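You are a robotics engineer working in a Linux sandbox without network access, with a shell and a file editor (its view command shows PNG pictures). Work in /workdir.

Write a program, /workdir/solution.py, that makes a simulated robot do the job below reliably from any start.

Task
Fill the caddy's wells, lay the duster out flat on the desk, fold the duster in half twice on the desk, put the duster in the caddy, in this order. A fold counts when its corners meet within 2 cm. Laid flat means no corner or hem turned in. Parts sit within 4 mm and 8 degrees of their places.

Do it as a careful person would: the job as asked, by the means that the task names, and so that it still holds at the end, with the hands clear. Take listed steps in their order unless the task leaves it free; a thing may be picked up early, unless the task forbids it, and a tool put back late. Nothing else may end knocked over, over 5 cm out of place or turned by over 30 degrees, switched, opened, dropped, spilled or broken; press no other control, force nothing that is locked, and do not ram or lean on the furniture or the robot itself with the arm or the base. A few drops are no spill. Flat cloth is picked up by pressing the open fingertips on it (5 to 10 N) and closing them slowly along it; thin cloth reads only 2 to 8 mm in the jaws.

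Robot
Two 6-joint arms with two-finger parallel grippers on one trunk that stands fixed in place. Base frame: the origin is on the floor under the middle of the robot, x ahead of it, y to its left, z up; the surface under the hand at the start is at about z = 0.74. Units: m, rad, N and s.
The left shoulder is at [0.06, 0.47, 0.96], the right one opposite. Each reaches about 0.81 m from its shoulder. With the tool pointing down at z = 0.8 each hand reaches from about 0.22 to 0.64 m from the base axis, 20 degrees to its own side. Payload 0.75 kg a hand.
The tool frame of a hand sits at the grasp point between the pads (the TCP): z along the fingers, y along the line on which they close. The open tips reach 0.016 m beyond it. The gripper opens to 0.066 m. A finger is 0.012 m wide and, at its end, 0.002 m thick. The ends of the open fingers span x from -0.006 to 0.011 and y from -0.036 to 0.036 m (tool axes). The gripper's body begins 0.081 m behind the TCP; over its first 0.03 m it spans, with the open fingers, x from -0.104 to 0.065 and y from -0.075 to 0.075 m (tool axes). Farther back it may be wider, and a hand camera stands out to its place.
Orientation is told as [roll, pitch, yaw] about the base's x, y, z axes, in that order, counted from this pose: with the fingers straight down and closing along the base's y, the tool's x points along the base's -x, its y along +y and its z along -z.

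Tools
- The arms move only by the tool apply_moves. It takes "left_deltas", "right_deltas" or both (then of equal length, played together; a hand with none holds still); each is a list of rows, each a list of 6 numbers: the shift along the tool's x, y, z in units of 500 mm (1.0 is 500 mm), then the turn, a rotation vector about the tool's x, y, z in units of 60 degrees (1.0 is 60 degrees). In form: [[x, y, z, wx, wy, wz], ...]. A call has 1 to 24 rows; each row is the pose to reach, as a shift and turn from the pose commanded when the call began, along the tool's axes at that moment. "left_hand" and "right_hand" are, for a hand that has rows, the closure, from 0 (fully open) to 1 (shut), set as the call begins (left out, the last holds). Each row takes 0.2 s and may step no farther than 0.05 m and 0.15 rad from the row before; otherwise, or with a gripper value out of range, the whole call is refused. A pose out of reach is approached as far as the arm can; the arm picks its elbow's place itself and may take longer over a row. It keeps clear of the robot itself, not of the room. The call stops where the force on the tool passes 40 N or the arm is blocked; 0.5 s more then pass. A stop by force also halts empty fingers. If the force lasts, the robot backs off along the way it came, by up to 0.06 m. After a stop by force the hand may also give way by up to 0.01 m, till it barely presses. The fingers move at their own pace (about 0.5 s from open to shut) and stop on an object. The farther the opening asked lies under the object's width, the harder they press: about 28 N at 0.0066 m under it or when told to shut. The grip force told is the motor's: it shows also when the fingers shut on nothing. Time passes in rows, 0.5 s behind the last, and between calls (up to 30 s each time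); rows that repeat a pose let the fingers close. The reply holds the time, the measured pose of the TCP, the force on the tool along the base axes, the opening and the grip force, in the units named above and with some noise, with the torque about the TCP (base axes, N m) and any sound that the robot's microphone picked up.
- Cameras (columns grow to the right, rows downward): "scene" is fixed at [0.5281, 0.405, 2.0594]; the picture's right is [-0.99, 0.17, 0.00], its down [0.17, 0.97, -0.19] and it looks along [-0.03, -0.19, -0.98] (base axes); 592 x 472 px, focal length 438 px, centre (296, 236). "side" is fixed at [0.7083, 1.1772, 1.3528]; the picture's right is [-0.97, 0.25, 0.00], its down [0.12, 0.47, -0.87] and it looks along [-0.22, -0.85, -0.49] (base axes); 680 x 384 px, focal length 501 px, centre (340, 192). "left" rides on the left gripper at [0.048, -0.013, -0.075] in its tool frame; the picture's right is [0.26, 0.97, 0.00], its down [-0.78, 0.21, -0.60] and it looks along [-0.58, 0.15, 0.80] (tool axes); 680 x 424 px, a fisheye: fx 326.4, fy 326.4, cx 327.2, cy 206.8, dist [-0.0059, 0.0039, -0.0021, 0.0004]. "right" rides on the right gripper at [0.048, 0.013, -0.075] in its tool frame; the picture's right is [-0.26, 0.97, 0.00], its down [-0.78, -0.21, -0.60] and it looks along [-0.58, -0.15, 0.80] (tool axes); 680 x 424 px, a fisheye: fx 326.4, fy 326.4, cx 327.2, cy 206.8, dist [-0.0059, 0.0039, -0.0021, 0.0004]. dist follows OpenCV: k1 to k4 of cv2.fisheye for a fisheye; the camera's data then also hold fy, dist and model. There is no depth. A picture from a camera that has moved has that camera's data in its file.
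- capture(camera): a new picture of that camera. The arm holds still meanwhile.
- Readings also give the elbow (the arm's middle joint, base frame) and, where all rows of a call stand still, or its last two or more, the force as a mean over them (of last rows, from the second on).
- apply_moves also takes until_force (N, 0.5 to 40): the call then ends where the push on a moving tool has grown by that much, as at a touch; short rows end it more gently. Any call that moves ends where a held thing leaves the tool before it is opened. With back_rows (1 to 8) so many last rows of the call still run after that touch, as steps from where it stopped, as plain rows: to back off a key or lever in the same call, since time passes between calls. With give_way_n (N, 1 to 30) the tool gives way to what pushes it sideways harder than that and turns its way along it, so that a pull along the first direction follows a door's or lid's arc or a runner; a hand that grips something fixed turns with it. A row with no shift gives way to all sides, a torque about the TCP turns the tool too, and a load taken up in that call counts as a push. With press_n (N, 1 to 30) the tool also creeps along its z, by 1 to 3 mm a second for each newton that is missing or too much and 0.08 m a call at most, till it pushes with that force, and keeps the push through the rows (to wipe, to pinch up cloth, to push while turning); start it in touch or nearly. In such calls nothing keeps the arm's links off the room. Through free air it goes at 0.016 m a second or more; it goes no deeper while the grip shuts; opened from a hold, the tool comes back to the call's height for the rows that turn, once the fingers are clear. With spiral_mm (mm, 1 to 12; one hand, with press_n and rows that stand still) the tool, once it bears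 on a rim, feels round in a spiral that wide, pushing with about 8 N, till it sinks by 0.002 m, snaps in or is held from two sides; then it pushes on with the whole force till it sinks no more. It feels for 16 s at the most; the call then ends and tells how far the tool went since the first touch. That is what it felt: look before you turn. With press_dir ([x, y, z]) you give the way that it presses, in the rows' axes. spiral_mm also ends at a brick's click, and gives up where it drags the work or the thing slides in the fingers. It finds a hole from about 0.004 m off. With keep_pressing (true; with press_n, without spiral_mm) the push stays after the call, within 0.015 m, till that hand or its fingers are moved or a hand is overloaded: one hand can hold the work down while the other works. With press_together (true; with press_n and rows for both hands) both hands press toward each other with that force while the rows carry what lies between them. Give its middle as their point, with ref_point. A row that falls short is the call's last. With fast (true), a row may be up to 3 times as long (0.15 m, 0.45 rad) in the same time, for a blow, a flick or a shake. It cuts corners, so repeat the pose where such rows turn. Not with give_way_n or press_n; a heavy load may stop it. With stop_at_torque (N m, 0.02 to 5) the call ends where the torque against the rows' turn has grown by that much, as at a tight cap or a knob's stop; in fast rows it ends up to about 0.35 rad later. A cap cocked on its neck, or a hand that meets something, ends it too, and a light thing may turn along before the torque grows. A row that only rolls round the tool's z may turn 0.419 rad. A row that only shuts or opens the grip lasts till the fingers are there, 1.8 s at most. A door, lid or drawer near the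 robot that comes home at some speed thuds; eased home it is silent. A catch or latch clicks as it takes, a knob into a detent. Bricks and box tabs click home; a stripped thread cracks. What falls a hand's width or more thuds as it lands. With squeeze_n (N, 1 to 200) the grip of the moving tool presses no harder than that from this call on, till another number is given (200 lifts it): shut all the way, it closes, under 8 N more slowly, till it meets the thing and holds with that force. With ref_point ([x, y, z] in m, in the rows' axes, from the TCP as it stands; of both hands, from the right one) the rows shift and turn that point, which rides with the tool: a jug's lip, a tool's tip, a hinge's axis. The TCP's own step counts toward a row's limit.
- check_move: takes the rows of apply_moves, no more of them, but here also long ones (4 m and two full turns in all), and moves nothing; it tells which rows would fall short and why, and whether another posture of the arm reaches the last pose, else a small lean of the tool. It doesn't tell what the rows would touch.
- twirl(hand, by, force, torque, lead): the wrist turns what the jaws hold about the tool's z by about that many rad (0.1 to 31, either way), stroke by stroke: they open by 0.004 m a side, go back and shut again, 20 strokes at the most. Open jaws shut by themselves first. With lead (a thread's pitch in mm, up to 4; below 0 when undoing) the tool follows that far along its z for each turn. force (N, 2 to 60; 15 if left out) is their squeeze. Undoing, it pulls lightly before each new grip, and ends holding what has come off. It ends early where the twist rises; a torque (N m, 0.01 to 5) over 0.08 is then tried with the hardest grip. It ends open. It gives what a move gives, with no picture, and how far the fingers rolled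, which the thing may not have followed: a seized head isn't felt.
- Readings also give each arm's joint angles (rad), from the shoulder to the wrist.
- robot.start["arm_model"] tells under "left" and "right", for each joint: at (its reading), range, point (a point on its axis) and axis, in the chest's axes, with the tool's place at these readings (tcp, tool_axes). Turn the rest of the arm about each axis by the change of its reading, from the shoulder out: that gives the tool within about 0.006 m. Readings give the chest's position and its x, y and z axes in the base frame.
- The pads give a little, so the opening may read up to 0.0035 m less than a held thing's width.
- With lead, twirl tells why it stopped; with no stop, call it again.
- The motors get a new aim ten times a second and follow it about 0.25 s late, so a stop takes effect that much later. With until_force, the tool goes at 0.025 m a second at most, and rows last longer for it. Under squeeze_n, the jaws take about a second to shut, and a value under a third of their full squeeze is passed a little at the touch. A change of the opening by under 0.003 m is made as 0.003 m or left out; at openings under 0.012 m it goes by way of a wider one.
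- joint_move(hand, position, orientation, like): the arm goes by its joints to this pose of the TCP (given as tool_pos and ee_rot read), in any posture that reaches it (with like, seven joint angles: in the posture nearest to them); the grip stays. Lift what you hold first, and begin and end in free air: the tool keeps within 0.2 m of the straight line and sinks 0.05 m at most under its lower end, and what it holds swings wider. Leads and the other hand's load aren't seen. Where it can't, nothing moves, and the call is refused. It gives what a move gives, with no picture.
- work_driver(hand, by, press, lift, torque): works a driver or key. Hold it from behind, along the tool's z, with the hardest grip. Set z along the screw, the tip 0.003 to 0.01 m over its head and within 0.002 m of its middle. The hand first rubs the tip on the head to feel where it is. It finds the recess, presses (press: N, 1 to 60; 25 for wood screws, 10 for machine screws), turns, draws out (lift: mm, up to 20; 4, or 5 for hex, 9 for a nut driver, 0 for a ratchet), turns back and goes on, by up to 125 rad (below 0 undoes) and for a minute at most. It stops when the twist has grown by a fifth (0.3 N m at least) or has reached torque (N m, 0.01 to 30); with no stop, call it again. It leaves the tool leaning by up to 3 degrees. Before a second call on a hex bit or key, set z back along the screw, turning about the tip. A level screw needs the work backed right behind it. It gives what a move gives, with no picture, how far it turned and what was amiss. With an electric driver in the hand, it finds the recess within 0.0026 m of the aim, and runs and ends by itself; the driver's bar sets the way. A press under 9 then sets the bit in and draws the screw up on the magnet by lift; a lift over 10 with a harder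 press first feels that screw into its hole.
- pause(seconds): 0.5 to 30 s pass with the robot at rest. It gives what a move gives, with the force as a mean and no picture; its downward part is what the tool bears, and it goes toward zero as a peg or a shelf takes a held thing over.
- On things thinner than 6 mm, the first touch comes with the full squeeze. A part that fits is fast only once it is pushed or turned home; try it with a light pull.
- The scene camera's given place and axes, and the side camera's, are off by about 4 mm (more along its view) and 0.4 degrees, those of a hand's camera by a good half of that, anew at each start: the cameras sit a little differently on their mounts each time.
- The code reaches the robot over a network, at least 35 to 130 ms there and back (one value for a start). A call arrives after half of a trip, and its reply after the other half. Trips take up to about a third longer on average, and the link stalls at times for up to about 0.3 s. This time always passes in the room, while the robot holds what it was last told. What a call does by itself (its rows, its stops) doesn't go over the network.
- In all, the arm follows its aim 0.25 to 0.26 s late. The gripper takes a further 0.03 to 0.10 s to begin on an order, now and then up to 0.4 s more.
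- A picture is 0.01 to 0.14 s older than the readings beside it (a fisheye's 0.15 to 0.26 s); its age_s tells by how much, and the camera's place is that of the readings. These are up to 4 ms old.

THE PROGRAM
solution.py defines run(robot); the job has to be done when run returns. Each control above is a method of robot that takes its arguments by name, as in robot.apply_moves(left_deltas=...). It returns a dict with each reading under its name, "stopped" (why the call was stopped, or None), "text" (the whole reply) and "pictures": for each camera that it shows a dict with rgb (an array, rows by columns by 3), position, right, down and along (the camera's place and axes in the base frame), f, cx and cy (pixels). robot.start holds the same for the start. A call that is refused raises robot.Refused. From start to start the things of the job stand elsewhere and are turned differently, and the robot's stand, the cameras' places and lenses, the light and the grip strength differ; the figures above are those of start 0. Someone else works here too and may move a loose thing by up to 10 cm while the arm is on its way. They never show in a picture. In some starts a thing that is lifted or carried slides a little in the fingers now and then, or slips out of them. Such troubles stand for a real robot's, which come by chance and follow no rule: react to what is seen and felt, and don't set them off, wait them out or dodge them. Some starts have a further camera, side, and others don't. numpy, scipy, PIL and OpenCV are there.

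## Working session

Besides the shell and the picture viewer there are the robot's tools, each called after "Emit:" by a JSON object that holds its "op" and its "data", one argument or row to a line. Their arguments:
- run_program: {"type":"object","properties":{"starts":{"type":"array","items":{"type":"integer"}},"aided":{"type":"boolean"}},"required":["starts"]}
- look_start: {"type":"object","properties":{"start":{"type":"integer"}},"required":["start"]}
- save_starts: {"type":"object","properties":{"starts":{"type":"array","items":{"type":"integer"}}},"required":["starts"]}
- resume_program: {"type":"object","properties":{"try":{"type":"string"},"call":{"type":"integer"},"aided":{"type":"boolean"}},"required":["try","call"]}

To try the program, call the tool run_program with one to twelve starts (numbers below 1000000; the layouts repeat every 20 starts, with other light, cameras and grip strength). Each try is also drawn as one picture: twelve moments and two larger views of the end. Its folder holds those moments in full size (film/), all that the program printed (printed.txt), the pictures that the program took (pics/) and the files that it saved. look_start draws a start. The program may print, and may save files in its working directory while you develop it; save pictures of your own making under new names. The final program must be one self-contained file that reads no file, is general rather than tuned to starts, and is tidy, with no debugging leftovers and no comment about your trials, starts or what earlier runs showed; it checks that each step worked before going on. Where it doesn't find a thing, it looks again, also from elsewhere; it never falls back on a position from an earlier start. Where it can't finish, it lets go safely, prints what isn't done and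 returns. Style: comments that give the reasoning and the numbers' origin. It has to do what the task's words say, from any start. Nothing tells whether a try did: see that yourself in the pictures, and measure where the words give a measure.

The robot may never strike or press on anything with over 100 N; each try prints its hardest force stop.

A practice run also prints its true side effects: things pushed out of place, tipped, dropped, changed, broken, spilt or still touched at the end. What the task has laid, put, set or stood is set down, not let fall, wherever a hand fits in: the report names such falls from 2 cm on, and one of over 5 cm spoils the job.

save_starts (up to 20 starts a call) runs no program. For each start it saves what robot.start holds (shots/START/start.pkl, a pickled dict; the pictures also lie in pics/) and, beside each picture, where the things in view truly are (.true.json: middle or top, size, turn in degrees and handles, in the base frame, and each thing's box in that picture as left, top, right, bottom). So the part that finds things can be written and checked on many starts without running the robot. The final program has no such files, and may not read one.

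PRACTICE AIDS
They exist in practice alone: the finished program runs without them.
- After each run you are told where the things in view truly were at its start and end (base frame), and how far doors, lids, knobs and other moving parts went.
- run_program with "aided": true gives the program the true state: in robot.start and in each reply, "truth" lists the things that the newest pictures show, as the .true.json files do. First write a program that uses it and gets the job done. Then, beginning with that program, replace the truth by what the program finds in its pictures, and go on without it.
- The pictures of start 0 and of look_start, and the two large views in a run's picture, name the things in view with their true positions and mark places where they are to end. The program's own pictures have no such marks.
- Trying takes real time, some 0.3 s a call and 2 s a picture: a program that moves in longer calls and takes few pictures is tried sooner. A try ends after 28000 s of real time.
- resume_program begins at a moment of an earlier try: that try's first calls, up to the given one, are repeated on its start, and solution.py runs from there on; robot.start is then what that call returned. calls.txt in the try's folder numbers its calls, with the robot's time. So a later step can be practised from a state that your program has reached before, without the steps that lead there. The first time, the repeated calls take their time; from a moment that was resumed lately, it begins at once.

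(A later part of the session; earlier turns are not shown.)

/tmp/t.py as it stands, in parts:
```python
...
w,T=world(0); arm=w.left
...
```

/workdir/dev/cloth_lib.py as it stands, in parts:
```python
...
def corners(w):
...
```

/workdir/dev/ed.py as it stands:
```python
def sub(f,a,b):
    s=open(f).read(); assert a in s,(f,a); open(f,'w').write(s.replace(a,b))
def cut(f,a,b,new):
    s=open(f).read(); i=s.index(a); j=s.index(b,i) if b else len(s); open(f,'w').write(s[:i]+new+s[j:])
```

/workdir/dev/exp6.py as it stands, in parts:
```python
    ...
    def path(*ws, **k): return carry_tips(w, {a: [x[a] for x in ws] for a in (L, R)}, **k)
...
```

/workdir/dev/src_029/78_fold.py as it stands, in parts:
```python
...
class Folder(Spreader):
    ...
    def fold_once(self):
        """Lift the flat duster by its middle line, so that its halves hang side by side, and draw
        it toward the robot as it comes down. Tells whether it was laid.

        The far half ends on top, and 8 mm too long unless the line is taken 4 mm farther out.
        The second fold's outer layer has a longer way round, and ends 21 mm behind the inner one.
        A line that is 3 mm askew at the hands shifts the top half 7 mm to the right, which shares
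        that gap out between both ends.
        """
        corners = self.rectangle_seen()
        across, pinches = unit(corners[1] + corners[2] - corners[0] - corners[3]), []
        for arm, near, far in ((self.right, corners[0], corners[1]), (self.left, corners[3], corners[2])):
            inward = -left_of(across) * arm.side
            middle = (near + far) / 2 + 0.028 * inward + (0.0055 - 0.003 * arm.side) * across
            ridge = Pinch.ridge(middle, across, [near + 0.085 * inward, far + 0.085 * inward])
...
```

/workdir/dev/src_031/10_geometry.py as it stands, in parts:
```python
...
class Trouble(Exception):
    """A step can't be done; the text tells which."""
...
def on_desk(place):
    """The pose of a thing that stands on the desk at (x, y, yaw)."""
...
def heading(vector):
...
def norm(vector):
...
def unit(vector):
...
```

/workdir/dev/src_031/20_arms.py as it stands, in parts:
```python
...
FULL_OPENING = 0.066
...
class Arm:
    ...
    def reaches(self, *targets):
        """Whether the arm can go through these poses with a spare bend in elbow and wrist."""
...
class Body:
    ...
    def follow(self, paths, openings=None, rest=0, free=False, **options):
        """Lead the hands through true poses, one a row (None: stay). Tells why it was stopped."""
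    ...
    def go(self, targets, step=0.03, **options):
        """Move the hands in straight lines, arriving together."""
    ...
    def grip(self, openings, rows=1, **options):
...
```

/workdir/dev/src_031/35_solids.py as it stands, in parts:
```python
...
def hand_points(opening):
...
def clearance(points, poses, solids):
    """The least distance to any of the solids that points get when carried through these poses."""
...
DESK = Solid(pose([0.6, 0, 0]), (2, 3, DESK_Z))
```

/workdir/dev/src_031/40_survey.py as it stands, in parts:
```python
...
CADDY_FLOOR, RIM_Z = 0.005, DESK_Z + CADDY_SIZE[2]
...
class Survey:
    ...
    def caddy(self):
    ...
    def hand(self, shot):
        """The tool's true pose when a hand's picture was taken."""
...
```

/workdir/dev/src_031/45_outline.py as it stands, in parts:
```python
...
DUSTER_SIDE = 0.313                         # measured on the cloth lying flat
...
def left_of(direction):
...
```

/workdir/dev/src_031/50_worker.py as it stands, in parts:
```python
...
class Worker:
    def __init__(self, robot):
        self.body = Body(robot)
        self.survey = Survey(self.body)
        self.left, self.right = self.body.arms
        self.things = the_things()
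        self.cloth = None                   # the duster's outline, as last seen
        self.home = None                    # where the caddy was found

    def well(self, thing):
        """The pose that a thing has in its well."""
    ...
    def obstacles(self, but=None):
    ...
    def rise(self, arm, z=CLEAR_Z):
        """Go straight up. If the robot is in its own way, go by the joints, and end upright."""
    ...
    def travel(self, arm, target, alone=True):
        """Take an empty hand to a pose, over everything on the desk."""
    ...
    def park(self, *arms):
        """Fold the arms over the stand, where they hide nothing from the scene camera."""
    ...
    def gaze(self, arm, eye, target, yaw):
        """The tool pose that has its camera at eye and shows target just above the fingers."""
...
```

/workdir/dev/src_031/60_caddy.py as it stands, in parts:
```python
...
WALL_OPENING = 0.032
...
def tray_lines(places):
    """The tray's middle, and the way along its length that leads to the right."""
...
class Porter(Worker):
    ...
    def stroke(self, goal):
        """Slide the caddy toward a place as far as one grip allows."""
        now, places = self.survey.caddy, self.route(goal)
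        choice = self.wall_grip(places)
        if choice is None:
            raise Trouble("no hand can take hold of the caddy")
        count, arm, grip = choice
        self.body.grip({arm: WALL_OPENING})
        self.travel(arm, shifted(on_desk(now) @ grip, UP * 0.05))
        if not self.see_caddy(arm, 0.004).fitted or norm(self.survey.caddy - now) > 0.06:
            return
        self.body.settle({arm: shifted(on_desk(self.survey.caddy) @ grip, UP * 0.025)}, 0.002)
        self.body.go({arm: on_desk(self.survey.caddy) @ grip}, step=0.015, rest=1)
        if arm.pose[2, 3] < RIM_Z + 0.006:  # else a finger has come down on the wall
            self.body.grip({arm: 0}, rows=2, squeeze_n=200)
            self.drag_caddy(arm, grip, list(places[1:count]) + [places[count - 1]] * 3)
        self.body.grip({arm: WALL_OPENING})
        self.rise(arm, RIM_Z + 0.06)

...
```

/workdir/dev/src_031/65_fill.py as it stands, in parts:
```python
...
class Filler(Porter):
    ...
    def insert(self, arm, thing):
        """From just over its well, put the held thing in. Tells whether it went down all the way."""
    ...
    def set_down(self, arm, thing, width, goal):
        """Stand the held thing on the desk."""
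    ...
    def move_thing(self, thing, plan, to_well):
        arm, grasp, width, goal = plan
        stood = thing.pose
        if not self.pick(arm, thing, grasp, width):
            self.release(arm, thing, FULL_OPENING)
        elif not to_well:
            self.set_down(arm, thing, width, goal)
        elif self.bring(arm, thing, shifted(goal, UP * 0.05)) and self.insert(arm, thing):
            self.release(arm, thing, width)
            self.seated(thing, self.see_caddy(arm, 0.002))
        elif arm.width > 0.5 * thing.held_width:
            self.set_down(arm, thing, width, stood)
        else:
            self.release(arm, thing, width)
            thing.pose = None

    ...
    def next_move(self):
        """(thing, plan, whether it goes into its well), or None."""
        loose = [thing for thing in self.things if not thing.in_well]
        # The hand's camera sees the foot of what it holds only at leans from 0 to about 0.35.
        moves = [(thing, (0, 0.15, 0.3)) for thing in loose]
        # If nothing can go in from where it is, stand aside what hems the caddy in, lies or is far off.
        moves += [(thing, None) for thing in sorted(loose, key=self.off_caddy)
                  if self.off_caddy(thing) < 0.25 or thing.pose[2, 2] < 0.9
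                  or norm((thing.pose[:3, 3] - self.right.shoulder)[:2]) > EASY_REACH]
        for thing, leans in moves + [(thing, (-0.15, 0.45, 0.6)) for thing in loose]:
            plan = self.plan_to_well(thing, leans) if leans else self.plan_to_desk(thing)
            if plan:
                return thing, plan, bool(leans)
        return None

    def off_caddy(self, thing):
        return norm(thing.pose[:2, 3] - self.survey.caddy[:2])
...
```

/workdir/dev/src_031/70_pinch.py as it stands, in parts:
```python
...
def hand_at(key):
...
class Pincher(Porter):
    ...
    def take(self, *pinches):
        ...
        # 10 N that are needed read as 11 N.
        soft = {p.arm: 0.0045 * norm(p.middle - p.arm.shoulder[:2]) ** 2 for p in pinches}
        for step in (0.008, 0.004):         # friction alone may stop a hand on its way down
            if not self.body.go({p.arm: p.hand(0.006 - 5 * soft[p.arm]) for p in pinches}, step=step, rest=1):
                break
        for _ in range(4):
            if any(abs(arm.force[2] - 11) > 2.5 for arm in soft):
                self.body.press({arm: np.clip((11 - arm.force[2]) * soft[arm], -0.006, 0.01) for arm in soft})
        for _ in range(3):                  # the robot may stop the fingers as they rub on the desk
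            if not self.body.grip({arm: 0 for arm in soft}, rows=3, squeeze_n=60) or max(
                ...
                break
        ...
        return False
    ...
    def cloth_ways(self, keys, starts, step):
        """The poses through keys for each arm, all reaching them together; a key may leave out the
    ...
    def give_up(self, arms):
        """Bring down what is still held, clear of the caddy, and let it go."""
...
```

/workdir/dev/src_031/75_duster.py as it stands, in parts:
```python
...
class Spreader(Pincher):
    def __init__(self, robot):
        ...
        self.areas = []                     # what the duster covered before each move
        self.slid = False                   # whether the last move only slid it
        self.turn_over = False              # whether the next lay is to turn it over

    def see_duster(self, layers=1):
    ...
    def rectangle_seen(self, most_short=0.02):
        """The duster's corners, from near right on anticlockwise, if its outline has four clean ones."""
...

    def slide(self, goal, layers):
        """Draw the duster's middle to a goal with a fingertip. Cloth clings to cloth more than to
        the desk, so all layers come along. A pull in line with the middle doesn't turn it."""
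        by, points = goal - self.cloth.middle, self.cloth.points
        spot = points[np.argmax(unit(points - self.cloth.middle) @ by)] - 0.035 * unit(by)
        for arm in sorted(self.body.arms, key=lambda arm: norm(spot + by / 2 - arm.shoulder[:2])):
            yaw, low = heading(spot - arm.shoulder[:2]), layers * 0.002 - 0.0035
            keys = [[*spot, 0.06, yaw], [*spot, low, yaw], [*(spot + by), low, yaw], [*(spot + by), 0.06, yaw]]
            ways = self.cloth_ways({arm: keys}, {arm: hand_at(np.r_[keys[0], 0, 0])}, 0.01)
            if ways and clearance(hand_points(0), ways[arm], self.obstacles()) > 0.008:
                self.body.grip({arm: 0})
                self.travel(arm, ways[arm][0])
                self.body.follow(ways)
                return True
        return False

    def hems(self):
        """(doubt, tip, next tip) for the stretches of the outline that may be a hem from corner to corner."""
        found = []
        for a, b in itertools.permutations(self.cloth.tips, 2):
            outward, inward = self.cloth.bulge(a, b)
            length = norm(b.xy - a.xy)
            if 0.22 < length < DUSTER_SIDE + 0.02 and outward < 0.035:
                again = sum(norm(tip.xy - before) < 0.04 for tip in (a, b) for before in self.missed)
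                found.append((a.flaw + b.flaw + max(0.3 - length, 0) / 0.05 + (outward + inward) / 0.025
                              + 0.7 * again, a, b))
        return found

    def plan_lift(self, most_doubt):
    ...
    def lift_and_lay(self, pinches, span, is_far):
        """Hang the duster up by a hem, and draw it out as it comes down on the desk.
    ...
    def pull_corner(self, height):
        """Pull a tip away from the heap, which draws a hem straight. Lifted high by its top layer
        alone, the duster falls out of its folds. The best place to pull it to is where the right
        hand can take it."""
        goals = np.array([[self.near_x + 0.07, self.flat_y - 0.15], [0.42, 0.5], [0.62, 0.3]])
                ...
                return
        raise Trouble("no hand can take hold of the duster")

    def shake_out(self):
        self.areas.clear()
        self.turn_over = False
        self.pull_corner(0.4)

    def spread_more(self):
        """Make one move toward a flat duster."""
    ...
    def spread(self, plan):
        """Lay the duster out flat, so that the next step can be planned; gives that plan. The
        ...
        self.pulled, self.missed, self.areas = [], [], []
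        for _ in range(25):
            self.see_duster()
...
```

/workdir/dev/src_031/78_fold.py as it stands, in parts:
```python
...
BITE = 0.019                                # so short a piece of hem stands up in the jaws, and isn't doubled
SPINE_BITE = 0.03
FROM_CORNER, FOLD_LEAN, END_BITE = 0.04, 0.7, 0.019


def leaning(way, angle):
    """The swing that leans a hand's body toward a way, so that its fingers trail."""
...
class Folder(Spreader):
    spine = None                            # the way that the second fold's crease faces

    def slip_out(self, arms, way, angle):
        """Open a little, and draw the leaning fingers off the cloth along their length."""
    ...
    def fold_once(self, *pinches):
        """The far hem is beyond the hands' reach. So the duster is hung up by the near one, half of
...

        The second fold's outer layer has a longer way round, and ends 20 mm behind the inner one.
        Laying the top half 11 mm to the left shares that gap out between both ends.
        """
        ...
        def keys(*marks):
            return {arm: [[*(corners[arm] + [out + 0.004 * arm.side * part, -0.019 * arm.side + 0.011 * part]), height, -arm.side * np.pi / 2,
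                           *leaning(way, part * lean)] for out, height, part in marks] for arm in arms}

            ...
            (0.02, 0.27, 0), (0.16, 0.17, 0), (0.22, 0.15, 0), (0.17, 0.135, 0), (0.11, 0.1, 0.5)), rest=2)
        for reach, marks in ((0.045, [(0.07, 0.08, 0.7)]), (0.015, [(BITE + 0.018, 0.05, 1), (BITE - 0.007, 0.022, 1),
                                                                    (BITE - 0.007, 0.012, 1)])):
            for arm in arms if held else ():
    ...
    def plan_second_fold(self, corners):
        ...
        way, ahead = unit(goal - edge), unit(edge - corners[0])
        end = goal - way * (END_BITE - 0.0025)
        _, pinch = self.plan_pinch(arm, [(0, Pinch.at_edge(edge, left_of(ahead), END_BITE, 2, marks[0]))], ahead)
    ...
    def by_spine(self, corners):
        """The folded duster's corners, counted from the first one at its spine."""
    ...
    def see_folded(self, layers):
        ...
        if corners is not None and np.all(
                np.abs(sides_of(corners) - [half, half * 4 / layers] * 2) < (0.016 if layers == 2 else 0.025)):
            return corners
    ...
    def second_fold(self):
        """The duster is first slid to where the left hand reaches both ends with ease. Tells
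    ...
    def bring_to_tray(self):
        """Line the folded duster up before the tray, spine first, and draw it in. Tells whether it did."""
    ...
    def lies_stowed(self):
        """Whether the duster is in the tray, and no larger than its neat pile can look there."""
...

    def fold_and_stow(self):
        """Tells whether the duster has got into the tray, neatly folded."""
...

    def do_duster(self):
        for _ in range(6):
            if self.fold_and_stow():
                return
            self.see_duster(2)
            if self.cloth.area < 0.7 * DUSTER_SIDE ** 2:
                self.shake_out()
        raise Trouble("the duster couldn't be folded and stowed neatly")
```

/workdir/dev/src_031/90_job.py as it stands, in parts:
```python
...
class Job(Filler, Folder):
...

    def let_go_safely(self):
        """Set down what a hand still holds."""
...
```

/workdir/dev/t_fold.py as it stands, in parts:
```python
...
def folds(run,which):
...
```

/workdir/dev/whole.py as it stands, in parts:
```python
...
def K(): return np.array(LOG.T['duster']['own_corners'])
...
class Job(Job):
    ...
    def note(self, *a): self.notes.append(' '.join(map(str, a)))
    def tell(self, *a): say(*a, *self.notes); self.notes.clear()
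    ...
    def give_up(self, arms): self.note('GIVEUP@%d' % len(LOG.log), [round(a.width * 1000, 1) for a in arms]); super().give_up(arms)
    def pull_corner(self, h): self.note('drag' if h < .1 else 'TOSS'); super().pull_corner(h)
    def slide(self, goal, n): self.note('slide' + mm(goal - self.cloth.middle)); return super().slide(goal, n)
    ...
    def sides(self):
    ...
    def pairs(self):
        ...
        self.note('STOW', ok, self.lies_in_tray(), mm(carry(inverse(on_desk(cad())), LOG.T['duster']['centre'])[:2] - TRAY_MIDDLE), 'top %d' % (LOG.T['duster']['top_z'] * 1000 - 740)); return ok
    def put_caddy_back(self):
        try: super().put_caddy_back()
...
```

```bash
cd /workdir; cat src/00_head.py src/20_arms.py; cat src/45_outline.py
```

```text
"""Fill the caddy's wells, spread the duster, fold it twice and lay it in the caddy."""
import copy
import itertools

import cv2
import numpy as np
from scipy.spatial.transform import Rotation

# ---------------------------------------------------------------------------------------------
# The arms. The links' lengths and the joints' ranges are those of robot.start["arm_model"].
# ---------------------------------------------------------------------------------------------
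UPPER_ARM, UPPER_ARM_KINK, FOREARM, HAND_LENGTH = 0.3059, 0.1965, 0.3, 0.2
JOINT_LOW = np.array([-3.0, -1.75, 0.33, -2.95, -1.75, -2.95])   # the elbow stays a little bent
JOINT_HIGH = np.array([3.0, 1.17, 3.0, 2.95, 2.1, 2.95])
FULL_OPENING = 0.066
TIP_LENGTH = 0.016                          # from the TCP to the fingers' ends


class Arm:
    """One arm. Its joint angles are counted as the right arm's; the left one is its mirror."""

    def __init__(self, name):
        self.name = name
        self.side = 1 if name == "left" else -1
        self.signs = np.array([-self.side, 1, 1, -self.side, 1, -self.side])
        self.shoulder = np.array([0.06, 0.47 * self.side, 0.96])
        self.offsets = np.zeros(6)          # true minus read angles, found by the Survey
        self.aim = None                     # the pose that was last commanded
        self.aim_joints = None
        self.drift = np.zeros((2, 6))       # what lag() lacks, for falling and rising angles

    def note(self, reply):
        angles = np.array(reply[self.name + "_joint angles"])
        self.joints = angles[[0, 1, 3, 4, 5, 6]] * self.signs
        axes = Rotation.from_euler("xyz", reply[self.name + "_ee_rot"]).as_matrix() @ DOWN_AXES
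        self.read = pose(reply[self.name + "_tool_pos"], axes)
        self.width = reply[self.name + "_width"]
        self.force = np.array(reply[self.name + "_force"])

    def links(self, joints):
        """The elbow's place, the wrist's place and the tool's pose."""
        base = about_z(joints[0])
        forearm = base @ about_y(joints[1] + joints[2])
        axes = forearm @ about_z(joints[3]) @ about_y(joints[4]) @ about_z(joints[5])
        elbow = self.shoulder + UPPER_ARM * (base @ about_y(joints[1] + UPPER_ARM_KINK))[:, 2]
        wrist = elbow + FOREARM * forearm[:, 2]
        return elbow, wrist, pose(wrist + HAND_LENGTH * axes[:, 2], axes)

    def forward(self, joints):
        return self.links(joints)[2]

    def solve(self, target):
        """The true joint angles for a tool pose (elbow up, wrist bent down), or None."""
        reach = target[:3, 3] - HAND_LENGTH * target[:3, 2] - self.shoulder
        cosine = (reach @ reach - UPPER_ARM ** 2 - FOREARM ** 2) / (2 * UPPER_ARM * FOREARM)
        if abs(cosine) > 1:
            return None
        bend = np.arccos(cosine)
        rise = np.arctan2(norm(reach[:2]), reach[2]) - np.arctan2(
            FOREARM * np.sin(bend), UPPER_ARM + FOREARM * cosine)
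        wrist = (about_z(heading(reach)) @ about_y(rise + bend)).T @ target[:3, :3]
        joints = np.array([heading(reach), rise - UPPER_ARM_KINK, bend + UPPER_ARM_KINK,
                           heading(wrist[:, 2]), np.arccos(np.clip(wrist[2, 2], -1, 1)),
                           np.arctan2(wrist[2, 1], -wrist[2, 0])])
        read = joints - self.offsets
        return joints if np.all((read > JOINT_LOW) & (read < JOINT_HIGH)) else None

    def reaches(self, *targets):
        """Whether the arm can go through these poses with a spare bend in elbow and wrist."""
        last = None
        for target in targets:
            joints = self.solve(target)
            if joints is None or joints[2] < 0.48 or joints[4] < 0.3:
                return False
            if last is not None and np.abs(joints - last)[[3, 5]].max() > 2.2:
                return False                # the wrist would have to pass its end stop
            last = joints
        return True

    def over(self, target, z):
        """That pose raised to z, and drawn in if the arm is too short for it there (or None)."""
        inward = np.r_[unit((self.shoulder - target[:3, 3])[:2]), 0]
        raised = (shifted(target, UP * max(z - target[2, 3], 0) + inward * draw)
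                  for draw in np.arange(0, 0.15, 0.01))
        return next((where for where in raised if self.reaches(where)), None)

    def arc(self, a, b, step=0.03):
        """The poses from a (left out) to b when all joints turn evenly; all are in reach."""
        first, last = self.solve(a), self.solve(b)
        if first is None or last is None:
            return line(a, b, step)
        count = max(len(line(a, b, step)), int(np.abs(last - first).max() / 0.13) + 1)
        return [self.forward(joints) for joints in np.linspace(first, last, count + 1)[1:]]

    def correction(self, joints, offsets):
        """What turns a pose that is read at these angles into the true one."""
        return self.forward(joints + offsets) @ inverse(self.forward(joints))

    @property
    def pose(self):
        return self.correction(self.joints, self.offsets) @ self.read

    def lag(self, joints, way):
        """How far each joint rests from its command after turning this way (+1 or -1).

        Measured in free air: the shoulder sags and sticks the more, the farther the wrist is out.
        """
        out = norm((self.links(joints)[1] - self.shoulder)[:2])
        falling = np.array([0.002, 0.004 + 0.085 * out, 0.013, 0.002, 0.006, 0.006])
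        rising = np.array([-0.002, -0.017 + 0.05 * out, -0.0045, -0.002, -0.002, -0.006])
        return np.where(way > 0, rising + self.drift[1], falling + self.drift[0])

    def commands(self, path, dead=0.0008):
        """Joint commands, a row for each true pose, that lead each joint by its friction."""
        at = self.solve(self.pose)
        at = self.joints if at is None else at - self.offsets
        command, rows = self.aim_joints, []
        self.ways = np.zeros(6)
        for target in path:
            if target is not None:
                joints = self.solve(target)
                if joints is None:
                    raise Trouble(f"the {self.name} arm can't reach {target[:3, 3].round(2)}")
                joints = joints - self.offsets
                moves = np.abs(joints - at) > dead
                self.ways = np.where(moves, np.sign(joints - at), self.ways)
                command = np.where(moves, joints - self.lag(joints, joints - at), command)
                at = np.where(moves, joints, at)
            rows.append(command)
        self.goal_joints = at
        return rows

    def learn(self):
        """After a move in free air, take up part of what each joint has missed its goal by."""
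        at = self.solve(self.pose)
        if at is not None:
            miss = np.clip(at - self.offsets - self.goal_joints, -0.008, 0.008)
            for row, way in enumerate((-1, 1)):
                self.drift[row] += np.where(self.ways == way, 0.75 * miss, 0)
            self.drift = np.clip(self.drift, -0.02, 0.02)


class Body:
    """Moves the arms to true poses."""

    def __init__(self, robot):
        self.robot = robot
        self.left, self.right = Arm("left"), Arm("right")
        self.arms = (self.left, self.right)
        for arm in self.arms:
            arm.note(robot.start)
            arm.aim, arm.aim_joints = arm.read, arm.joints

    def note(self, reply):
        """Take in the readings. Tells why the call was stopped or fell short, if it did."""
        for arm in self.arms:
            arm.note(reply)
        return reply["stopped"] or ("out of reach" if "hand out of reach" in reply["text"] else None)

    def swing(self, arm, target):
        """Go by the joints, through free air. This also makes the commanded pose known anew."""
        commanded, arm.aim_joints = arm.aim_joints, arm.joints
        joints = arm.commands([target], dead=-1)[0]
        aim = arm.forward(joints)
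        angles = Rotation.from_matrix(aim[:3, :3] @ DOWN_AXES).as_euler("xyz")
        try:
            stopped = self.note(self.robot.joint_move(
                hand=arm.name, position=aim[:3, 3].tolist(), orientation=angles.tolist(),
                like=np.insert(joints * arm.signs, 2, 0.0).tolist()))
        except self.robot.Refused:
            arm.aim_joints = commanded
            return self.follow({arm: arm.arc(arm.pose, target)})
        arm.aim, arm.aim_joints = (arm.read, arm.joints) if stopped else (aim, joints)
        return stopped

    def follow(self, paths, openings=None, rest=0, free=False, **options):
        """Lead the hands through true poses, one a row (None: stay). Tells why it was stopped."""
        length = max(map(len, paths.values())) + rest
        stopped = self.play({arm: arm.commands(path + [None] * (length - len(path)))
                             for arm, path in paths.items()}, openings, **options)
        if free and not stopped:
            for arm in paths:
                arm.learn()
        return stopped

    def press(self, depths):
        """Lower the commands of hands that rest on something, so that they bear on it harder."""
        aims = {arm: arm.solve(shifted(arm.aim, -UP * depth)) for arm, depth in depths.items()}
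        return self.play({arm: [arm.aim_joints if aim is None else aim] * 2
                          for arm, aim in aims.items()})

    def play(self, commands, openings=None, **options):
        """Send rows of joint commands."""
        joints = {arm: [arm.aim_joints] + rows for arm, rows in commands.items()}
        rows = {arm: [] for arm in commands}
        for k in range(max(map(len, commands.values()))):
            # A row may step 0.05 m and 0.15 rad; longer steps are split, for both hands alike.
            for parts in itertools.count(1):
                pieces = {arm: np.linspace(q[k], q[k + 1], parts + 1) for arm, q in joints.items()}
                steps = [gap(arm.forward(a), arm.forward(b))
                         for arm, piece in pieces.items() for a, b in zip(piece, piece[1:])]
                if np.all(np.array(steps) < [0.048, 0.145]):
                    break
            for arm, piece in pieces.items():
                rows[arm] += list(piece[1:])
        for first in range(0, len(rows[arm]), 24):
            call, aims = dict(options), {}
            for arm in commands:
                aims[arm] = [arm.forward(q) for q in rows[arm][first:first + 24]]
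                steps = [inverse(arm.aim) @ aim for aim in aims[arm]]
                call[arm.name + "_deltas"] = [
                    np.r_[s[:3, 3] / 0.5, turn_vector(s[:3, :3]) / (np.pi / 3)].tolist()
                    for s in steps]
                if first == 0 and openings and arm in openings:
                    call[arm.name + "_hand"] = float(np.clip(1 - openings[arm] / FULL_OPENING, 0, 1))
            stopped = self.note(self.robot.apply_moves(**call))
            for arm in commands:
                if stopped:                 # the robot then commands the pose that it reads
                    arm.aim, arm.aim_joints = arm.read, arm.joints
                else:
                    arm.aim, arm.aim_joints = aims[arm][-1], rows[arm][first:first + 24][-1]
            if stopped:
                return stopped
        return None

    def go(self, targets, step=0.03, **options):
        """Move the hands in straight lines, arriving together."""
        count = max(len(line(arm.pose, target, step)) for arm, target in targets.items())
        return self.follow({arm: line(arm.pose, target, count=count)
                            for arm, target in targets.items()}, **options)

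    def settle(self, targets, within=0.001, tries=3, **options):
        """Move in free air, and correct the move until the hands are there."""
        for _ in range(tries):
            stopped = self.go(targets, rest=1, free=True, **options)
            misses = [gap(arm.pose, target) for arm, target in targets.items()]
            if stopped or all(d < within and a < 0.006 + 4 * within for d, a in misses):
                break
        return stopped

    def sink(self, arm, target, by=0.012):
        """Come down to a pose from above. Each joint then turns the same way as the last time, and
        as it will farther down, so that its friction is the same and what learn() took up holds."""
        above = shifted(target, UP * by)
        return self.go({arm: above}) or self.follow({arm: line(above, target, by / 3)}, rest=1, free=True)

    def grip(self, openings, rows=1, **options):
        return self.follow({arm: [None] * rows for arm in openings}, openings, **options)


# ---------------------------------------------------------------------------------------------
# The duster's outline
# ---------------------------------------------------------------------------------------------
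DUSTER_SIDE = 0.313                         # measured on the cloth lying flat
LAYER = 0.0045                              # how much each layer adds to a pile of it


def left_of(direction):
    return np.array([-direction[1], direction[0]])


def cloth_map(shot, plan, z):
    """Seen from above: 1 on cloth, -1 beside it, 0 where the picture doesn't tell.

    From above, nothing else has patches as yellow as 0.45, though the cloth's ridges may be as
    pale as 0.33; a pixel that is half desk has about 0.24. A hand's flat view pales it to 0.26.
    """
    if shot.arm:
        cloth = np.clip((shot.yellow - 0.19) / 0.07, -1, 1)
    else:
        core = cv2.dilate((shot.yellow > 0.45).astype(np.uint8), disc(4))
        cloth = np.clip((shot.yellow * core - 0.24) / 0.1, -1, 1)
    return plan.view(shot, np.where(shot.hidden, 0, cloth).astype(np.float32), z)


class Tip:
    """A place where the outline juts out, as it does at a corner of the cloth."""

    def __init__(self, outline, index):
        self.index, self.xy = index, outline.points[index]
        near, far = (outline.points[(index + np.array([k, -k])) % len(outline.points)] - self.xy
                     for k in (12, 26))     # the outline has a point every 2 mm
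        self.inward = unit(unit(near).sum(0))
        self.angle, wide = (np.arccos(unit(arms[0]) @ unit(arms[1])) for arms in (near, far))
        around = outline.inside & (norm(outline.plan.xy - self.xy) < 0.05)
        shade = outline.light[around]
        # A free corner is square, near its tip and farther in, and no pleat shades it.
        self.flaw = (abs(self.angle - np.pi / 2) + abs(wide - np.pi / 2)
                     + (3 * shade.std() / shade.mean() if len(shade) > 20 else 1))


class Outline:
    """The duster as the scene camera shows it."""

    def __init__(self, shot, z=DESK_Z + LAYER):
        self.shot, self.z = shot, z
        self.plan = Plan((0.1, -0.75), (1.0, 0.95), 0.002)
        mask = (cloth_map(shot, self.plan, z) > 0).astype(np.uint8)
        mask = cv2.morphologyEx(mask, cv2.MORPH_CLOSE, disc(3))     # over gleams on its ridges
        patches = blobs(mask, 0.005 / self.plan.cell ** 2)
        self.found = bool(patches)
        if not patches:
            return
        mask = patches[0].astype(np.uint8)
        border = max(cv2.findContours(mask, cv2.RETR_EXTERNAL, cv2.CHAIN_APPROX_NONE)[0], key=len)
        self.inside = cv2.erode(mask, disc(3)) > 0
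        self.light = self.plan.view(shot, shot.light, z)
        self.middle, self.area = self.plan.xy[mask > 0].mean(0), mask.sum() * self.plan.cell ** 2
        points = self.plan.place(border[:, 0])
        points = sum(np.roll(points, k, 0) for k in (-1, 0, 1)) / 3
        if cv2.contourArea(points.astype(np.float32), True) < 0:
            points = points[::-1]           # anticlockwise: the cloth lies to the left
        points = np.vstack([points, points[:1]])
        way = np.r_[0, np.cumsum(norm(np.diff(points, axis=0)))]
        self.points = np.c_[tuple(np.interp(np.arange(0, way[-1], 0.002), way, c) for c in points.T)]
        back, ahead = (unit(np.roll(self.points, k, 0) - self.points) for k in (10, -10))
        bend = np.pi - np.arctan2(ahead[:, 0] * back[:, 1] - ahead[:, 1] * back[:, 0],
                                  (ahead * back).sum(1)) % (2 * np.pi)
        most = np.max([np.roll(bend, k) for k in range(-10, 11)], axis=0)
        peaks = np.flatnonzero((bend == most) & (bend > 0.8))
        self.tips = [Tip(self, k) for k in peaks[np.diff(peaks, prepend=-99) > 10]]

    def bulge(self, a, b):
        """How far the outline from one tip on to another swerves outward and inward."""
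        count = (b.index - a.index) % len(self.points)
        across = (np.roll(self.points, -a.index, 0)[:count + 1] - a.xy) @ left_of(unit(b.xy - a.xy))
        return -across.min(), across.max()

    def quadrangle(self):
        """The corners (anticlockwise) of four lines fitted to the outline, and for each how far
        the cloth falls short of it."""
        corners = cv2.boxPoints(cv2.minAreaRect(self.points.astype(np.float32)))
        corners = corners[np.argsort([heading(corner - self.middle) for corner in corners])]
        for _ in range(2):
            lines = []
            for a, b in zip(corners, np.roll(corners, -1, 0)):
                along = (self.points - a) @ (b - a) / norm(b - a) ** 2
                across = (self.points - a) @ left_of(unit(b - a))
                side = self.points[(np.abs(along - 0.5) < 0.4) & (np.abs(across) < 0.035)]
                if len(side) < 15:
                    return None, None
                fit = cv2.fitLine(side.astype(np.float32), cv2.DIST_HUBER, 0.002, 0.01, 0.01).ravel()
                lines.append(np.r_[left_of(fit), left_of(fit) @ fit[2:]])
            corners = np.array([np.linalg.lstsq(pair[:, :2], pair[:, 2], rcond=None)[0]
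                                for pair in np.stack([np.roll(lines, 1, 0), lines], 1)])
        return corners, norm(self.points[:, None] - corners).min(0)

    def drawn(self, plan):
        return cloth_map(self.shot, plan, self.z)


def shift_seen(shot, desk, drawn, z, place, guess, reach):
    """How far off a hand's picture shows the piece of a drawn outline around a place, or None if
    it shows nothing like it within reach of the guess."""
    cells, spare = 35, int(reach / 0.001)
    here, there = (Plan(middle - half * 0.001, middle + (half + 0.5) * 0.001, 0.001)
                   for middle, half in ((place, cells), (place + guess, cells + spare)))
    pattern = np.float32(drawn(here) * disc(cells))
    seen = cloth_map(shot, there, z) * (desk_margin(desk, there.xy) > 0)    # wood is yellow too
    told = cv2.matchTemplate(np.abs(seen), np.abs(pattern), cv2.TM_CCORR)
    match = cv2.matchTemplate(seen, pattern, cv2.TM_CCORR) / np.maximum(told, 0.25 * pattern.size)
    shifts = there.xy[cells:-cells, cells:-cells] - place
    # Along a straight hem all shifts fit alike; the one nearest to the guess is taken.
    best = np.unravel_index((match - 0.024 * (norm(shifts - guess) / reach) ** 2).argmax(), match.shape)
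    return shifts[best] if match[best] > 0.72 else None
```

```bash
cd /workdir; cat > /tmp/e1.py <<'EOF'
import sys; sys.path.insert(0,'dev')
from ed import *
f='src/78_fold.py'
sub(f,'''SPINE_BITE = 0.03
FROM_CORNER, FOLD_LEAN, END_BITE = 0.04, 0.7, 0.019
''','''END_BITE = 0.026                            # still takes both layers where one ends 13 mm short
SPINE_BITE = 0.03
FROM_CORNER = 0.04                          # a pinch this near the corners leads them, and can't slip off
FOLD_LEAN = 0.3
STAGGER = 0.0105                            # half of what the second fold's outer layer falls behind
''')
sub(f,'''The second fold's outer layer has a longer way round, and ends 20 mm behind the inner one.
        Laying the top half 11 mm to the left shares that gap out between both ends.''','''The second fold's outer layer has a longer way round, and ends 21 mm behind the inner one.
        Laying the top half a little to the left shares that gap out between both ends.''')
sub(f,'''[out + 0.004 * arm.side * part, -0.019 * arm.side + 0.011 * part]), height, -arm.side * np.pi / 2,
                           *leaning''','''[out, STAGGER * part - 0.019 * arm.side]), height, -arm.side * np.pi / 2,
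                           *leaning''')
sub(f,'''(BITE - 0.007, 0.022, 1),
                                                                    (BITE - 0.007, 0.012, 1)''','''(BITE - 0.01, 0.022, 1),
                                                                    (BITE - 0.01, 0.012, 1)''')
sub(f,'end = goal - way * (END_BITE - 0.0025)','end = goal - way * (END_BITE - 0.0105) + 0.002 * ahead')
sub(f,'(0.016 if layers == 2 else 0.025)','(0.018 if layers == 2 else 0.025)')
sub(f,'''    spine = None                            # the way that the second fold's crease faces
''','''    spine = None                            # the way that the second fold's crease faces
    creased = False                         # whether an earlier attempt has begun to fold it
''')
cut(f,'    def fold_and_stow(self):',None,'''    def do_duster(self):
        if self.creased:
            self.see_duster(2)
            if self.cloth.area < 0.7 * DUSTER_SIDE ** 2:
                self.shake_out()
            self.creased = False
        pinches = self.spread(self.plan_first_fold)
        self.creased = True
        if not (self.fold_once(*pinches) and self.second_fold()):
            raise Trouble("the duster's corners don't meet")
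        if not (self.bring_to_tray() and self.lies_stowed()):
            raise Trouble("the duster doesn't lie neatly in the tray")


''')
f='src/75_duster.py'
cut(f,'    def slide(self, goal, layers):','    def hems(self):','''    def slide(self, goal, layers):
        """Draw the duster's middle toward a goal with a fingertip, as far as a hand can. Tells
        whether one could.

        Cloth clings to cloth more than to the desk, so all layers come along. A pull in line with
        the middle doesn't turn it. If the finger slips, it goes again and bears down harder.
        """
        for deeper in (0, 0.003, 0.006):
            start, points = self.cloth.middle, self.cloth.points
            spot = points[np.argmax(unit(points - start) @ (goal - start))] - 0.035 * unit(goal - start)
            arms = sorted(self.body.arms, key=lambda arm: norm(spot + (goal - start) / 2 - arm.shoulder[:2]))
            for part, arm in itertools.product((1, 0.7, 0.4), arms):
                by, yaw, low = part * (goal - start), heading(spot - arm.shoulder[:2]), layers * 0.002 - 0.0035 - deeper
                keys = [[*spot, 0.06, yaw], [*spot, low, yaw], [*(spot + by), low, yaw], [*(spot + by), 0.06, yaw]]
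                ways = self.cloth_ways({arm: keys}, {arm: hand_at(np.r_[keys[0], 0, 0])}, 0.01)
                if ways and clearance(hand_points(0), ways[arm], self.obstacles()) > 0.008:
                    break
            else:
                return deeper > 0
            self.body.grip({arm: 0})
            self.travel(arm, ways[arm][0])
            self.body.follow(ways)
            self.see_duster(layers)
            if (self.cloth.middle - start) @ by > 0.5 * by @ by:
                break
        return True

''')
sub(f,'''        alone, the duster falls out of its folds. The best place to pull it to is where the right
        hand can take it."""''','''        alone, the duster falls out of its folds. The best place to pull it to is where the right
        hand can take it. Tells whether a hand could reach a tip."""''')
sub(f,'''                return
        raise Trouble("no hand can take hold of the duster")

    def shake_out(self):
        self.areas.clear()
        self.turn_over = False
        self.pull_corner(0.4)
''','''                return True
        return False

    def shake_out(self):
        self.areas.clear()
        self.turn_over, self.drags = False, 0
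        if not (self.pull_corner(0.4) or self.slide(np.array([0.47, self.flat_y + 0.05]), 1)):
            raise Trouble("no hand can take hold of the duster")
''')
sub(f,'''        if plan:
            self.lift_and_lay(*plan)
        else:
            self.pull_corner(0.035)
''','''        self.drags = 0 if plan else self.drags + 1
        if plan:
            self.lift_and_lay(*plan)
        elif self.drags > 4 or not self.pull_corner(0.035):
            self.shake_out()
''')
sub(f,'''        self.slid = False                   # whether''','''        self.drags = 0                      # how many moves in a row have only pulled at a tip
        self.slid = False                   # whether''')
sub(f,'for _ in range(25):','for _ in range(40):')
# safe let-go
sub('src/20_arms.py','''        self.width = reply[self.name + "_width"]
''','''        self.width = reply[self.name + "_width"]
        self.grips = reply[self.name + "_grip_force"] > 5 and self.width > 0.0008
''')
sub('src/50_worker.py','''        self.home = None                    # where the caddy was found
''','''        self.home = None                    # where the caddy was found
        self.put_down = None                # how to be safely rid of what was last gripped
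''')
sub('src/60_caddy.py','''        self.body.go({arm: on_desk(self.survey.caddy) @ grip}, step=0.015, rest=1)
''','''        self.body.go({arm: on_desk(self.survey.caddy) @ grip}, step=0.015, rest=1)
        self.put_down = lambda: self.body.grip({arm: WALL_OPENING})
''')
sub('src/60_caddy.py','''        self.body.grip({arm: WALL_OPENING})
        self.rise(arm, RIM_Z + 0.06)''','''        self.put_down()
        self.rise(arm, RIM_Z + 0.06)''')
sub('src/65_fill.py','''        stood = thing.pose
        if not self.pick''','''        stood = thing.pose
        self.put_down = lambda: self.set_down(arm, thing, width, stood)
        if not self.pick''')
sub('src/65_fill.py','''            self.set_down(arm, thing, width, stood)
        else:''','''            self.put_down()
        else:''')
sub('src/70_pinch.py','''        for _ in range(3):                  # the robot may stop the fingers''','''        self.put_down = lambda: self.give_up(soft)
        for _ in range(3):                  # the robot may stop the fingers''')
f='src/90_job.py'
cut(f,'    def let_go_safely(self):',None,'''    def attempt(self, step, times):
        """Each step begins by looking, so it can be begun anew, whatever has broken it off.
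        Gives what did so the last time, or None once it is done."""
        for _ in range(times):
            try:
                if any(arm.grips for arm in self.body.arms):
                    self.put_down()
                return step()
            except Exception as error:
                trouble = error
        return trouble


def run(robot):
    job = Job(robot)
    steps = [("finding the desk and the caddy", job.calibrate, 2), ("filling the wells", job.fill_wells, 3),
             ("spreading, folding and stowing the duster", job.do_duster, 8)]
    for k, (_, step, times) in enumerate(steps):
        if trouble := job.attempt(step, times):
            print(f"Not done: {'; '.join(name for name, *_ in steps[k:])} ({trouble}).")
            break
    if job.home is not None and (trouble := job.attempt(job.put_caddy_back, 3)):
        print(f"Not done: putting the caddy back ({trouble}).")
    job.attempt(lambda: job.park(job.left, job.right), 2)
''')
EOF
python3 /tmp/e1.py && python3 dev/build.py && echo ok; cat dev/logger.py; cat dev/t_stow2.py; cat dev/t_f3.py
```

```text
ok
import pickle, time, traceback
np.set_printoptions(precision=3, suppress=True, linewidth=200)
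class Logged:
    def __init__(s, r):
        s.r = r; s.start = dict(r.start)
        if 'left_tool_pos' not in s.start: s.start = dict(r.pause(seconds=0.5))
        if 'left' not in s.start.get('pictures', {}):
            caps = [r.capture(camera=c) for c in ('left', 'right', 'scene')]
            s.start['pictures'] = {k: v for c in caps for k, v in c['pictures'].items()}; s.start['pictures']['side'] = None
            s.start['truth'] = [t for c in caps for t in c.get('truth', [])]
        r = type('R', (), dict(start=s.start, Refused=r.Refused)); s.Refused = r.Refused; s.log = [('start', None, r.start)]; s.T = {}; s.t = 0
        s.see(r.start); s.start_truth = dict(s.T)
    def see(s, o):
        s.t = o.get('t', s.t)
        for t in o.get('truth', []): s.T[t['name'] + ('_top' if 'top' in t else '')] = t
    def __getattr__(s, n):
        def f(**k):
            try: o = getattr(s.r, n)(**k)
            except s.r.Refused as e:
                s.log.append((n, k, {'refused': str(e)})); print('  [call %d refused: %s]' % (len(s.log) - 1, e)); raise
            s.log.append((n, k, o)); s.see(o)
            if o.get('stopped') and 'held thing' not in o['stopped']: print('  [call %d stopped: %s]' % (len(s.log) - 1, o['stopped'][8:70]))
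            return o
        return f
def logged(fn):
    def run(robot):
        global LOG
        LOG = Logged(robot); t0 = time.time()
        try: fn(LOG)
        except Exception: print(''.join(traceback.format_exc().splitlines(True)[-1:]), [(f.name, f.lineno) for f in traceback.extract_tb(__import__('sys').exc_info()[2])][1:])
        finally:
            pickle.dump(LOG.log, open('log.pkl', 'wb')); pass
    return run
def say(*a): print('%3d %5.0fs' % (len(LOG.log) - 1, LOG.t), *a)
import sys,glob,pickle,re,os,numpy as np,cv2
sys.path.insert(0,'/workdir/dev'); from sol import *; from mont import mont
np.set_printoptions(precision=0,suppress=True,linewidth=200)
ims=[];labs=[]
for run in sorted(sum((glob.glob('/workdir/runs/%s*'%a) for a in sys.argv[1:]),[])):
    lines=open(run+'/printed.txt').read().splitlines(); log=None
    for j,l in enumerate(lines):
        if 'STOW True' not in l: continue
        log=log or pickle.load(open(run+'/log.pkl','rb')); end=int(l.split()[0]); beg=int([x for x in lines[:j] if ' F2 ' in x][-1].split()[0])
        T={};seq=[]
        for i,(n,k,o) in enumerate(log):
            for t in o.get('truth',[]): T[t['name']+('_top' if 'top' in t else '')]=t
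            if n=='capture' and k['camera']=='scene' and i>=beg-2: seq.append((i,dict(T)))
        after=next(s for s in seq if s[0]>beg+5); c=after[1]['caddy']; cp=np.array([*c['centre'][:2],np.radians(c['yaw'])]); (tray,),(way,)=tray_lines(cp[None])
        k0=np.array(seq[0][1]['duster']['own_corners']); order=np.argsort(k0[:,2]); m0=np.array(seq[0][1]['duster']['centre'][:2]); A=np.array([left_of(way),way]).T
        out=[os.path.basename(run)[-3:]]
        for i,t in (seq[0],after):
            k=np.array(t['duster']['own_corners'])[order]; out.append('max %d'%(1000*norm(k[:,None,:2]-k[:,:2]).max())); out.append(' '.join('(%d,%d,%d)'%(*((p[:2]-k[:,:2].mean(0))@A*1000),p[2]*1000-740) for p in k)); 
        k=np.array(seq[-1][1]['duster']['own_corners']); out.append('end %d'%(1000*norm(k[:,None,:2]-k[:,:2]).max()))
        k=np.array(after[1]['duster']['own_corners']); c0=seq[0][1]['caddy']
        print(*out,'pile0',(m0-tray)@A*1000,'corner',(k[:,:2].mean(0)-tray)@A*1000,'cad',(np.array(c['centre'][:2])-c0['centre'][:2])*1000, re.findall(r'SV [\d. ]+',l))
        p=log[after[0]][2]['pictures']['scene']; sh=Shot(p,None); sh.pose=pose(p['position'],np.array([p['right'],p['down'],p['along']]).T)
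        g=np.mgrid[.16:-.16:200j,.16:-.16:200j]; pts=np.r_['-1,3,0',tray[0]+g[0]*way[0]+g[1]*left_of(way)[0],tray[1]+g[0]*way[1]+g[1]*left_of(way)[1],0*g[0]+.76]; uv=sh.project(pts).astype(np.float32)
        ims.append(cv2.remap(np.asarray(p['rgb'])[...,::-1].copy(),uv[...,0],uv[...,1],cv2.INTER_CUBIC)); labs.append(out[0])
mont(ims,7,'/tmp/m.png',1,labs)
import re,glob,sys,numpy as np
np.set_printoptions(precision=1,suppress=True,linewidth=200)
rows=[];F1=[]
P=lambda s:[list(map(int,m.split(','))) for m in re.findall(r'\((-?\d+,-?\d+)\)',s)]
for f in sorted(glob.glob('/workdir/runs/%s*/printed.txt'%sys.argv[1])):
    for l in open(f):
        if ' F1 ok' in l and 'slide' not in l and 'MISS' not in l: f1=np.ravel(P(l)[:2]); F1.append(f1)
        if ' F2 ' in l and 'VAR' in l:
            v=[float(x) for x in l.split('VAR')[1].split() if re.match(r'^-?[\d.]+$',x)]; k=np.array(P(l)[:4]); rows.append((v,k,f1,'MISS' in l))
F1=np.array(F1); print('F1',len(F1),F1.mean(0),F1.std(0))
mx=lambda k:np.linalg.norm(k[:,None]-k,axis=2).max()
V=np.array([r[0] for r in rows]);K=np.array([r[1] for r in rows],float);G=np.array([mx(k)<60 for k in K]);f=np.array([r[2] for r in rows])
D=(K[:,2]+K[:,3]-K[:,0]-K[:,1])/2;A=K[:,1]-K[:,0];B=K[:,3]-K[:,2]
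def show(t,m):
    g=m&G; c=np.array([mx(k-np.array([0,0,1,1])[:,None]*D[g].mean(0)) for k in K[g]])
    print(t,'n',m.sum(),'gross',(m&~G).sum(),'D',D[g].mean(0),D[g].std(0),'A',A[g].mean(0),A[g].std(0),'B',B[g].mean(0),B[g].std(0),'max %.1f centred %.1f ok %d%%'%(np.mean([mx(k) for k in K[g]]),c.mean(),100*(c<=20).mean()))
show('all',np.ones(len(V),bool))
for j in range(V.shape[1]):
    for x in np.unique(V[:,j]): show('v%d=%g'%(j,x),V[:,j]==x)
X=np.c_[np.ones(G.sum()),(f-f[G].mean(0))[G]]
for n,Y in (('D',D),('A',A),('B',B)):
    c=np.linalg.lstsq(X,Y[G],rcond=None)[0]; print(n,(c.T*[1,10,10,10,10]).round(1).tolist(),'res',(Y[G]-X@c).std(0))
```

```bash
cd /workdir; python3 - <<'EOF'
import sys; sys.path.insert(0,'dev')
from ed import *
sub('dev/whole.py',"super().pull_corner(h)","return super().pull_corner(h)")
sub('dev/whole.py',"    def put_caddy_back(self):","""    def attempt(self, step, times):
        def told():
            try: step()
            except Exception as e:
                self.tell('EXC', repr(e), [] if isinstance(e, Trouble) else [(f.name, f.lineno) for f in traceback.extract_tb(e.__traceback__)][1:]); raise
        return super().attempt(told, times)
    def put_caddy_back(self):""")
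EOF
cat > dev/exp19.py <<'EOF'
import hashlib
def variant_of(table, salt=0):
    return table[int(hashlib.md5(np.asarray(LOG.start['pictures']['scene']['rgb']).tobytes() + bytes([salt])).hexdigest(), 16) % len(table)]
def inspect(w, arm):
    k = K(); p = k.mean(0); inward = unit(np.array(LOG.T['duster']['centre'][:2]) - p[:2])
    for eye, yaw in (((-0.01, 0.0, 0.19), 0.0),):
        v = w.gaze(arm, p + eye, p + [*(0.028 * inward), 0], yaw)
        if arm.reaches(v) and clearance(hand_points(0.066), [v], w.obstacles() + [DESK]) > 0.02:
            w.body.grip({arm: FULL_OPENING}); w.travel(arm, v); LOG.capture(camera=arm.name); w.note('P%d' % (len(LOG.log) - 1))
def widest():
    k = K()[:, :2]; return round(1000 * norm(k[:, None] - k).max())
class Job(Job):
    var = 'A'
    def see_folded(self, layers):
        if layers == 2: return super().see_folded(2)
        r = Folder.see_folded(self, 4); self.note('<%d>' % widest() + ('' if r is not None else 'BAD')); return r
    def plan_stow(self, corners):
        steps = super().plan_stow(corners)
        if steps and self.var == 'C':
            pinch, keys = steps; (tray,), (way,) = tray_lines(self.survey.caddy[None]); end = (pinch.inner - corners.mean(0)) @ self.spine; yaw = keys[-1][3]
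            high = [keys[0], keys[0] + [*(-0.02 * way), 0.07, 0, 0, 0], keys[0] + [*(-0.05 * way), 0.16, 0, 0, 0]] + [
                [*(tray + along * way), height, yaw, *leaning(way, pinch.roll)] for along, height in ((-0.12, 0.2), (-0.04, 0.2), (-0.035, 0.15), (0.0, 0.11), (end, 0.045), (end, 0.014))]
            ways = self.cloth_ways({pinch.arm: high}, {pinch.arm: pinch.hand(0)}, 0.02)
            if ways and clearance(hand_points(0.035), ways[pinch.arm], self.obstacles()) > 0.006: return pinch, high
            self.var = 'B'
        return steps
def run(robot):
    global SPINE_BITE
    t0 = time.time(); w = Job(robot); w.attempt(w.calibrate, 2); w.attempt(w.fill_wells, 3)
    def cycle():
        global SPINE_BITE
        if w.creased:
            w.see_duster(2)
            if w.cloth.area < 0.7 * DUSTER_SIDE ** 2: w.shake_out()
        pinches = w.spread(w.plan_first_fold); w.creased = True
        if w.fold_once(*pinches) and w.second_fold():
            w.see_duster(4); c = w.rectangle_seen(0.03)
            if c is not None: w.by_spine(c)
            w.note(w.pairs(), w.sides(), 'VAR 0'); inspect(w, w.left); w.tell('F2 ok')
            w.var = variant_of('ABCD', n); SPINE_BITE = 0.045 if w.var == 'A' else 0.035
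            w.spine = {'A': w.spine, 'B': -w.spine, 'C': -w.spine, 'D': -left_of(w.spine)}[w.var]
            ok = w.bring_to_tray() and w.lies_stowed(); w.note('SV', w.var, ok, '<%d>' % widest())
            if ok: inspect(w, w.right)
    for n in range(6):
        w.attempt(cycle, 1)
        if w.notes: w.tell('--')
        if time.time() - t0 > 2500: break
    w.attempt(w.put_caddy_back, 2)
EOF
python3 - <<'EOF'
import numpy as np
s=np.array([0,-1.]); print(-np.array([-s[1],s[0]]))
EOF
cat dev/t_dry4.py | head -40; cat dev/t_park.py | head -30
```

```text
[-1. -0.]
from t_plan import *; from fake import patch; import pickle,sys
from sol import *
import sol
S=pickle.load(open('parked.pkl','rb'))
for i in range(0,20,int(sys.argv[1]) if sys.argv[1:] else 1):
    w,T=world(i); patch(w); w.survey.reset('caddy',S[i][1],[1,1,1]); y=w.flat_y; x=w.near_x+.005; X=w.near_x+.035
    for t in w.things: t.in_well=True
    out=[i]; p=w.plan_first_fold(rectangle((x+.156,y),np.array([.313,.313]))); out.append(p and w.fold_once(*p))
    for sol.FROM_CORNER,sol.FOLD_LEAN,dy,dx in ((.02,.7,-.04,0),(.06,.3,.04,0),(.02,.7,.03,-.03),(.04,.7,0,0)):
        p=w.plan_second_fold(rectangle((X+.078+dx,.23+dy),np.array([.155,.32])))
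        if p:
            wy=w.cloth_ways({w.left:p[1]},{w.left:p[0].hand(0)},.02)[w.left]; out.append((round(p[0].lean,2),key_of(wy[-1])[3:].round(2).tolist()))
        out.append(p and w.fold_again(*p))
    w.spine=np.array([0,-1.])
    c=rectangle((X+.078,.31),np.array([.157,.157])); (tray,),(way,)=tray_lines(w.survey.caddy[None]); goal=tray-RUN_UP*way
    out.append(w.swivel(w.by_spine(c),goal,way)); out.append('short %.3f'%min(norm(key_of(a.pose)[:2]-goal) for a in w.body.arms))
    c=goal+rectangle((0,0),np.array([.157,.157]))@about_z(heading(way))[:2,:2].T; w.spine=way
    p=w.plan_stow(w.by_spine(c)); out.append(p and (round(p[0].lean,2),w.stow(*p),key_of(w.right.pose)[4:].round(2)))
    print(*out)
from t_plan import *
import pickle
ims=[];S={}
for i in range(20):
    w,T=world(i); s=w.survey; out=[]; first=s.caddy.copy(); things=[t.pose[:2,3].copy() for t in w.things]
    parked=[]
    def ps(c): parked.append(s.caddy.copy()); return True
    w.plan_second_fold=ps; w.plan_stow=lambda c:(0,0,np.array([1,0]),0)
    fill(w,out); c=w.parked; S[i]=(first,c)
    im=np.full((300,390,3),255,np.uint8); P=lambda p:np.round(np.c_[195-np.asarray(p)[...,1]*260,285-np.asarray(p)[...,0]*260]).astype(np.int32)
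    cv2.polylines(im,[P(sol.rectangle(s.desk[:2],sol.DESK_SIZE))],True,(150,150,150))
    for q,col in ((first,(220,220,160)),(c,(140,120,0))):
        cv2.polylines(im,[P(sol.spots_of(q[None],sol.rectangle((0,0),sol.CADDY_SIZE[:2]))[0])],True,col)
        for p in P(sol.spots_of(q[None],[m for m,_ in sol.WELLS.values()])[0]): cv2.circle(im,tuple(map(int,p)),5,col,-1)
    cv2.polylines(im,[P(sol.rectangle((.49,w.flat_y),np.array([.313,.313])))],True,(0,200,255)); cv2.polylines(im,[P(sol.rectangle((.415,w.flat_y-.078),np.array([.157,.157])))],True,(0,100,255),2)
    for a in w.body.arms: cv2.circle(im,tuple(map(int,P(a.shoulder[None,:2])[0])),int(.6*260),(0,0,200) if a.side<0 else (200,0,0),1)
    cv2.line(im,(0,int(285-.195*260)),(390,int(285-.195*260)),(0,0,0))
    tr,wy=sol.tray_lines(c[None]); cv2.line(im,*[tuple(map(int,p)) for p in P(np.array([tr[0]-sol.RUN_UP*wy[0],tr[0]+.06*wy[0]]))],(0,0,0),2); ims.append(im); print(i,*[o for o in out if o[:3] not in ("pol","pot","pum","dry","F2","sto")])
from mont import mont; mont(ims,4,'/tmp/m.png',1,list(range(20))); pickle.dump(S,open('parked.pkl','wb'))
```

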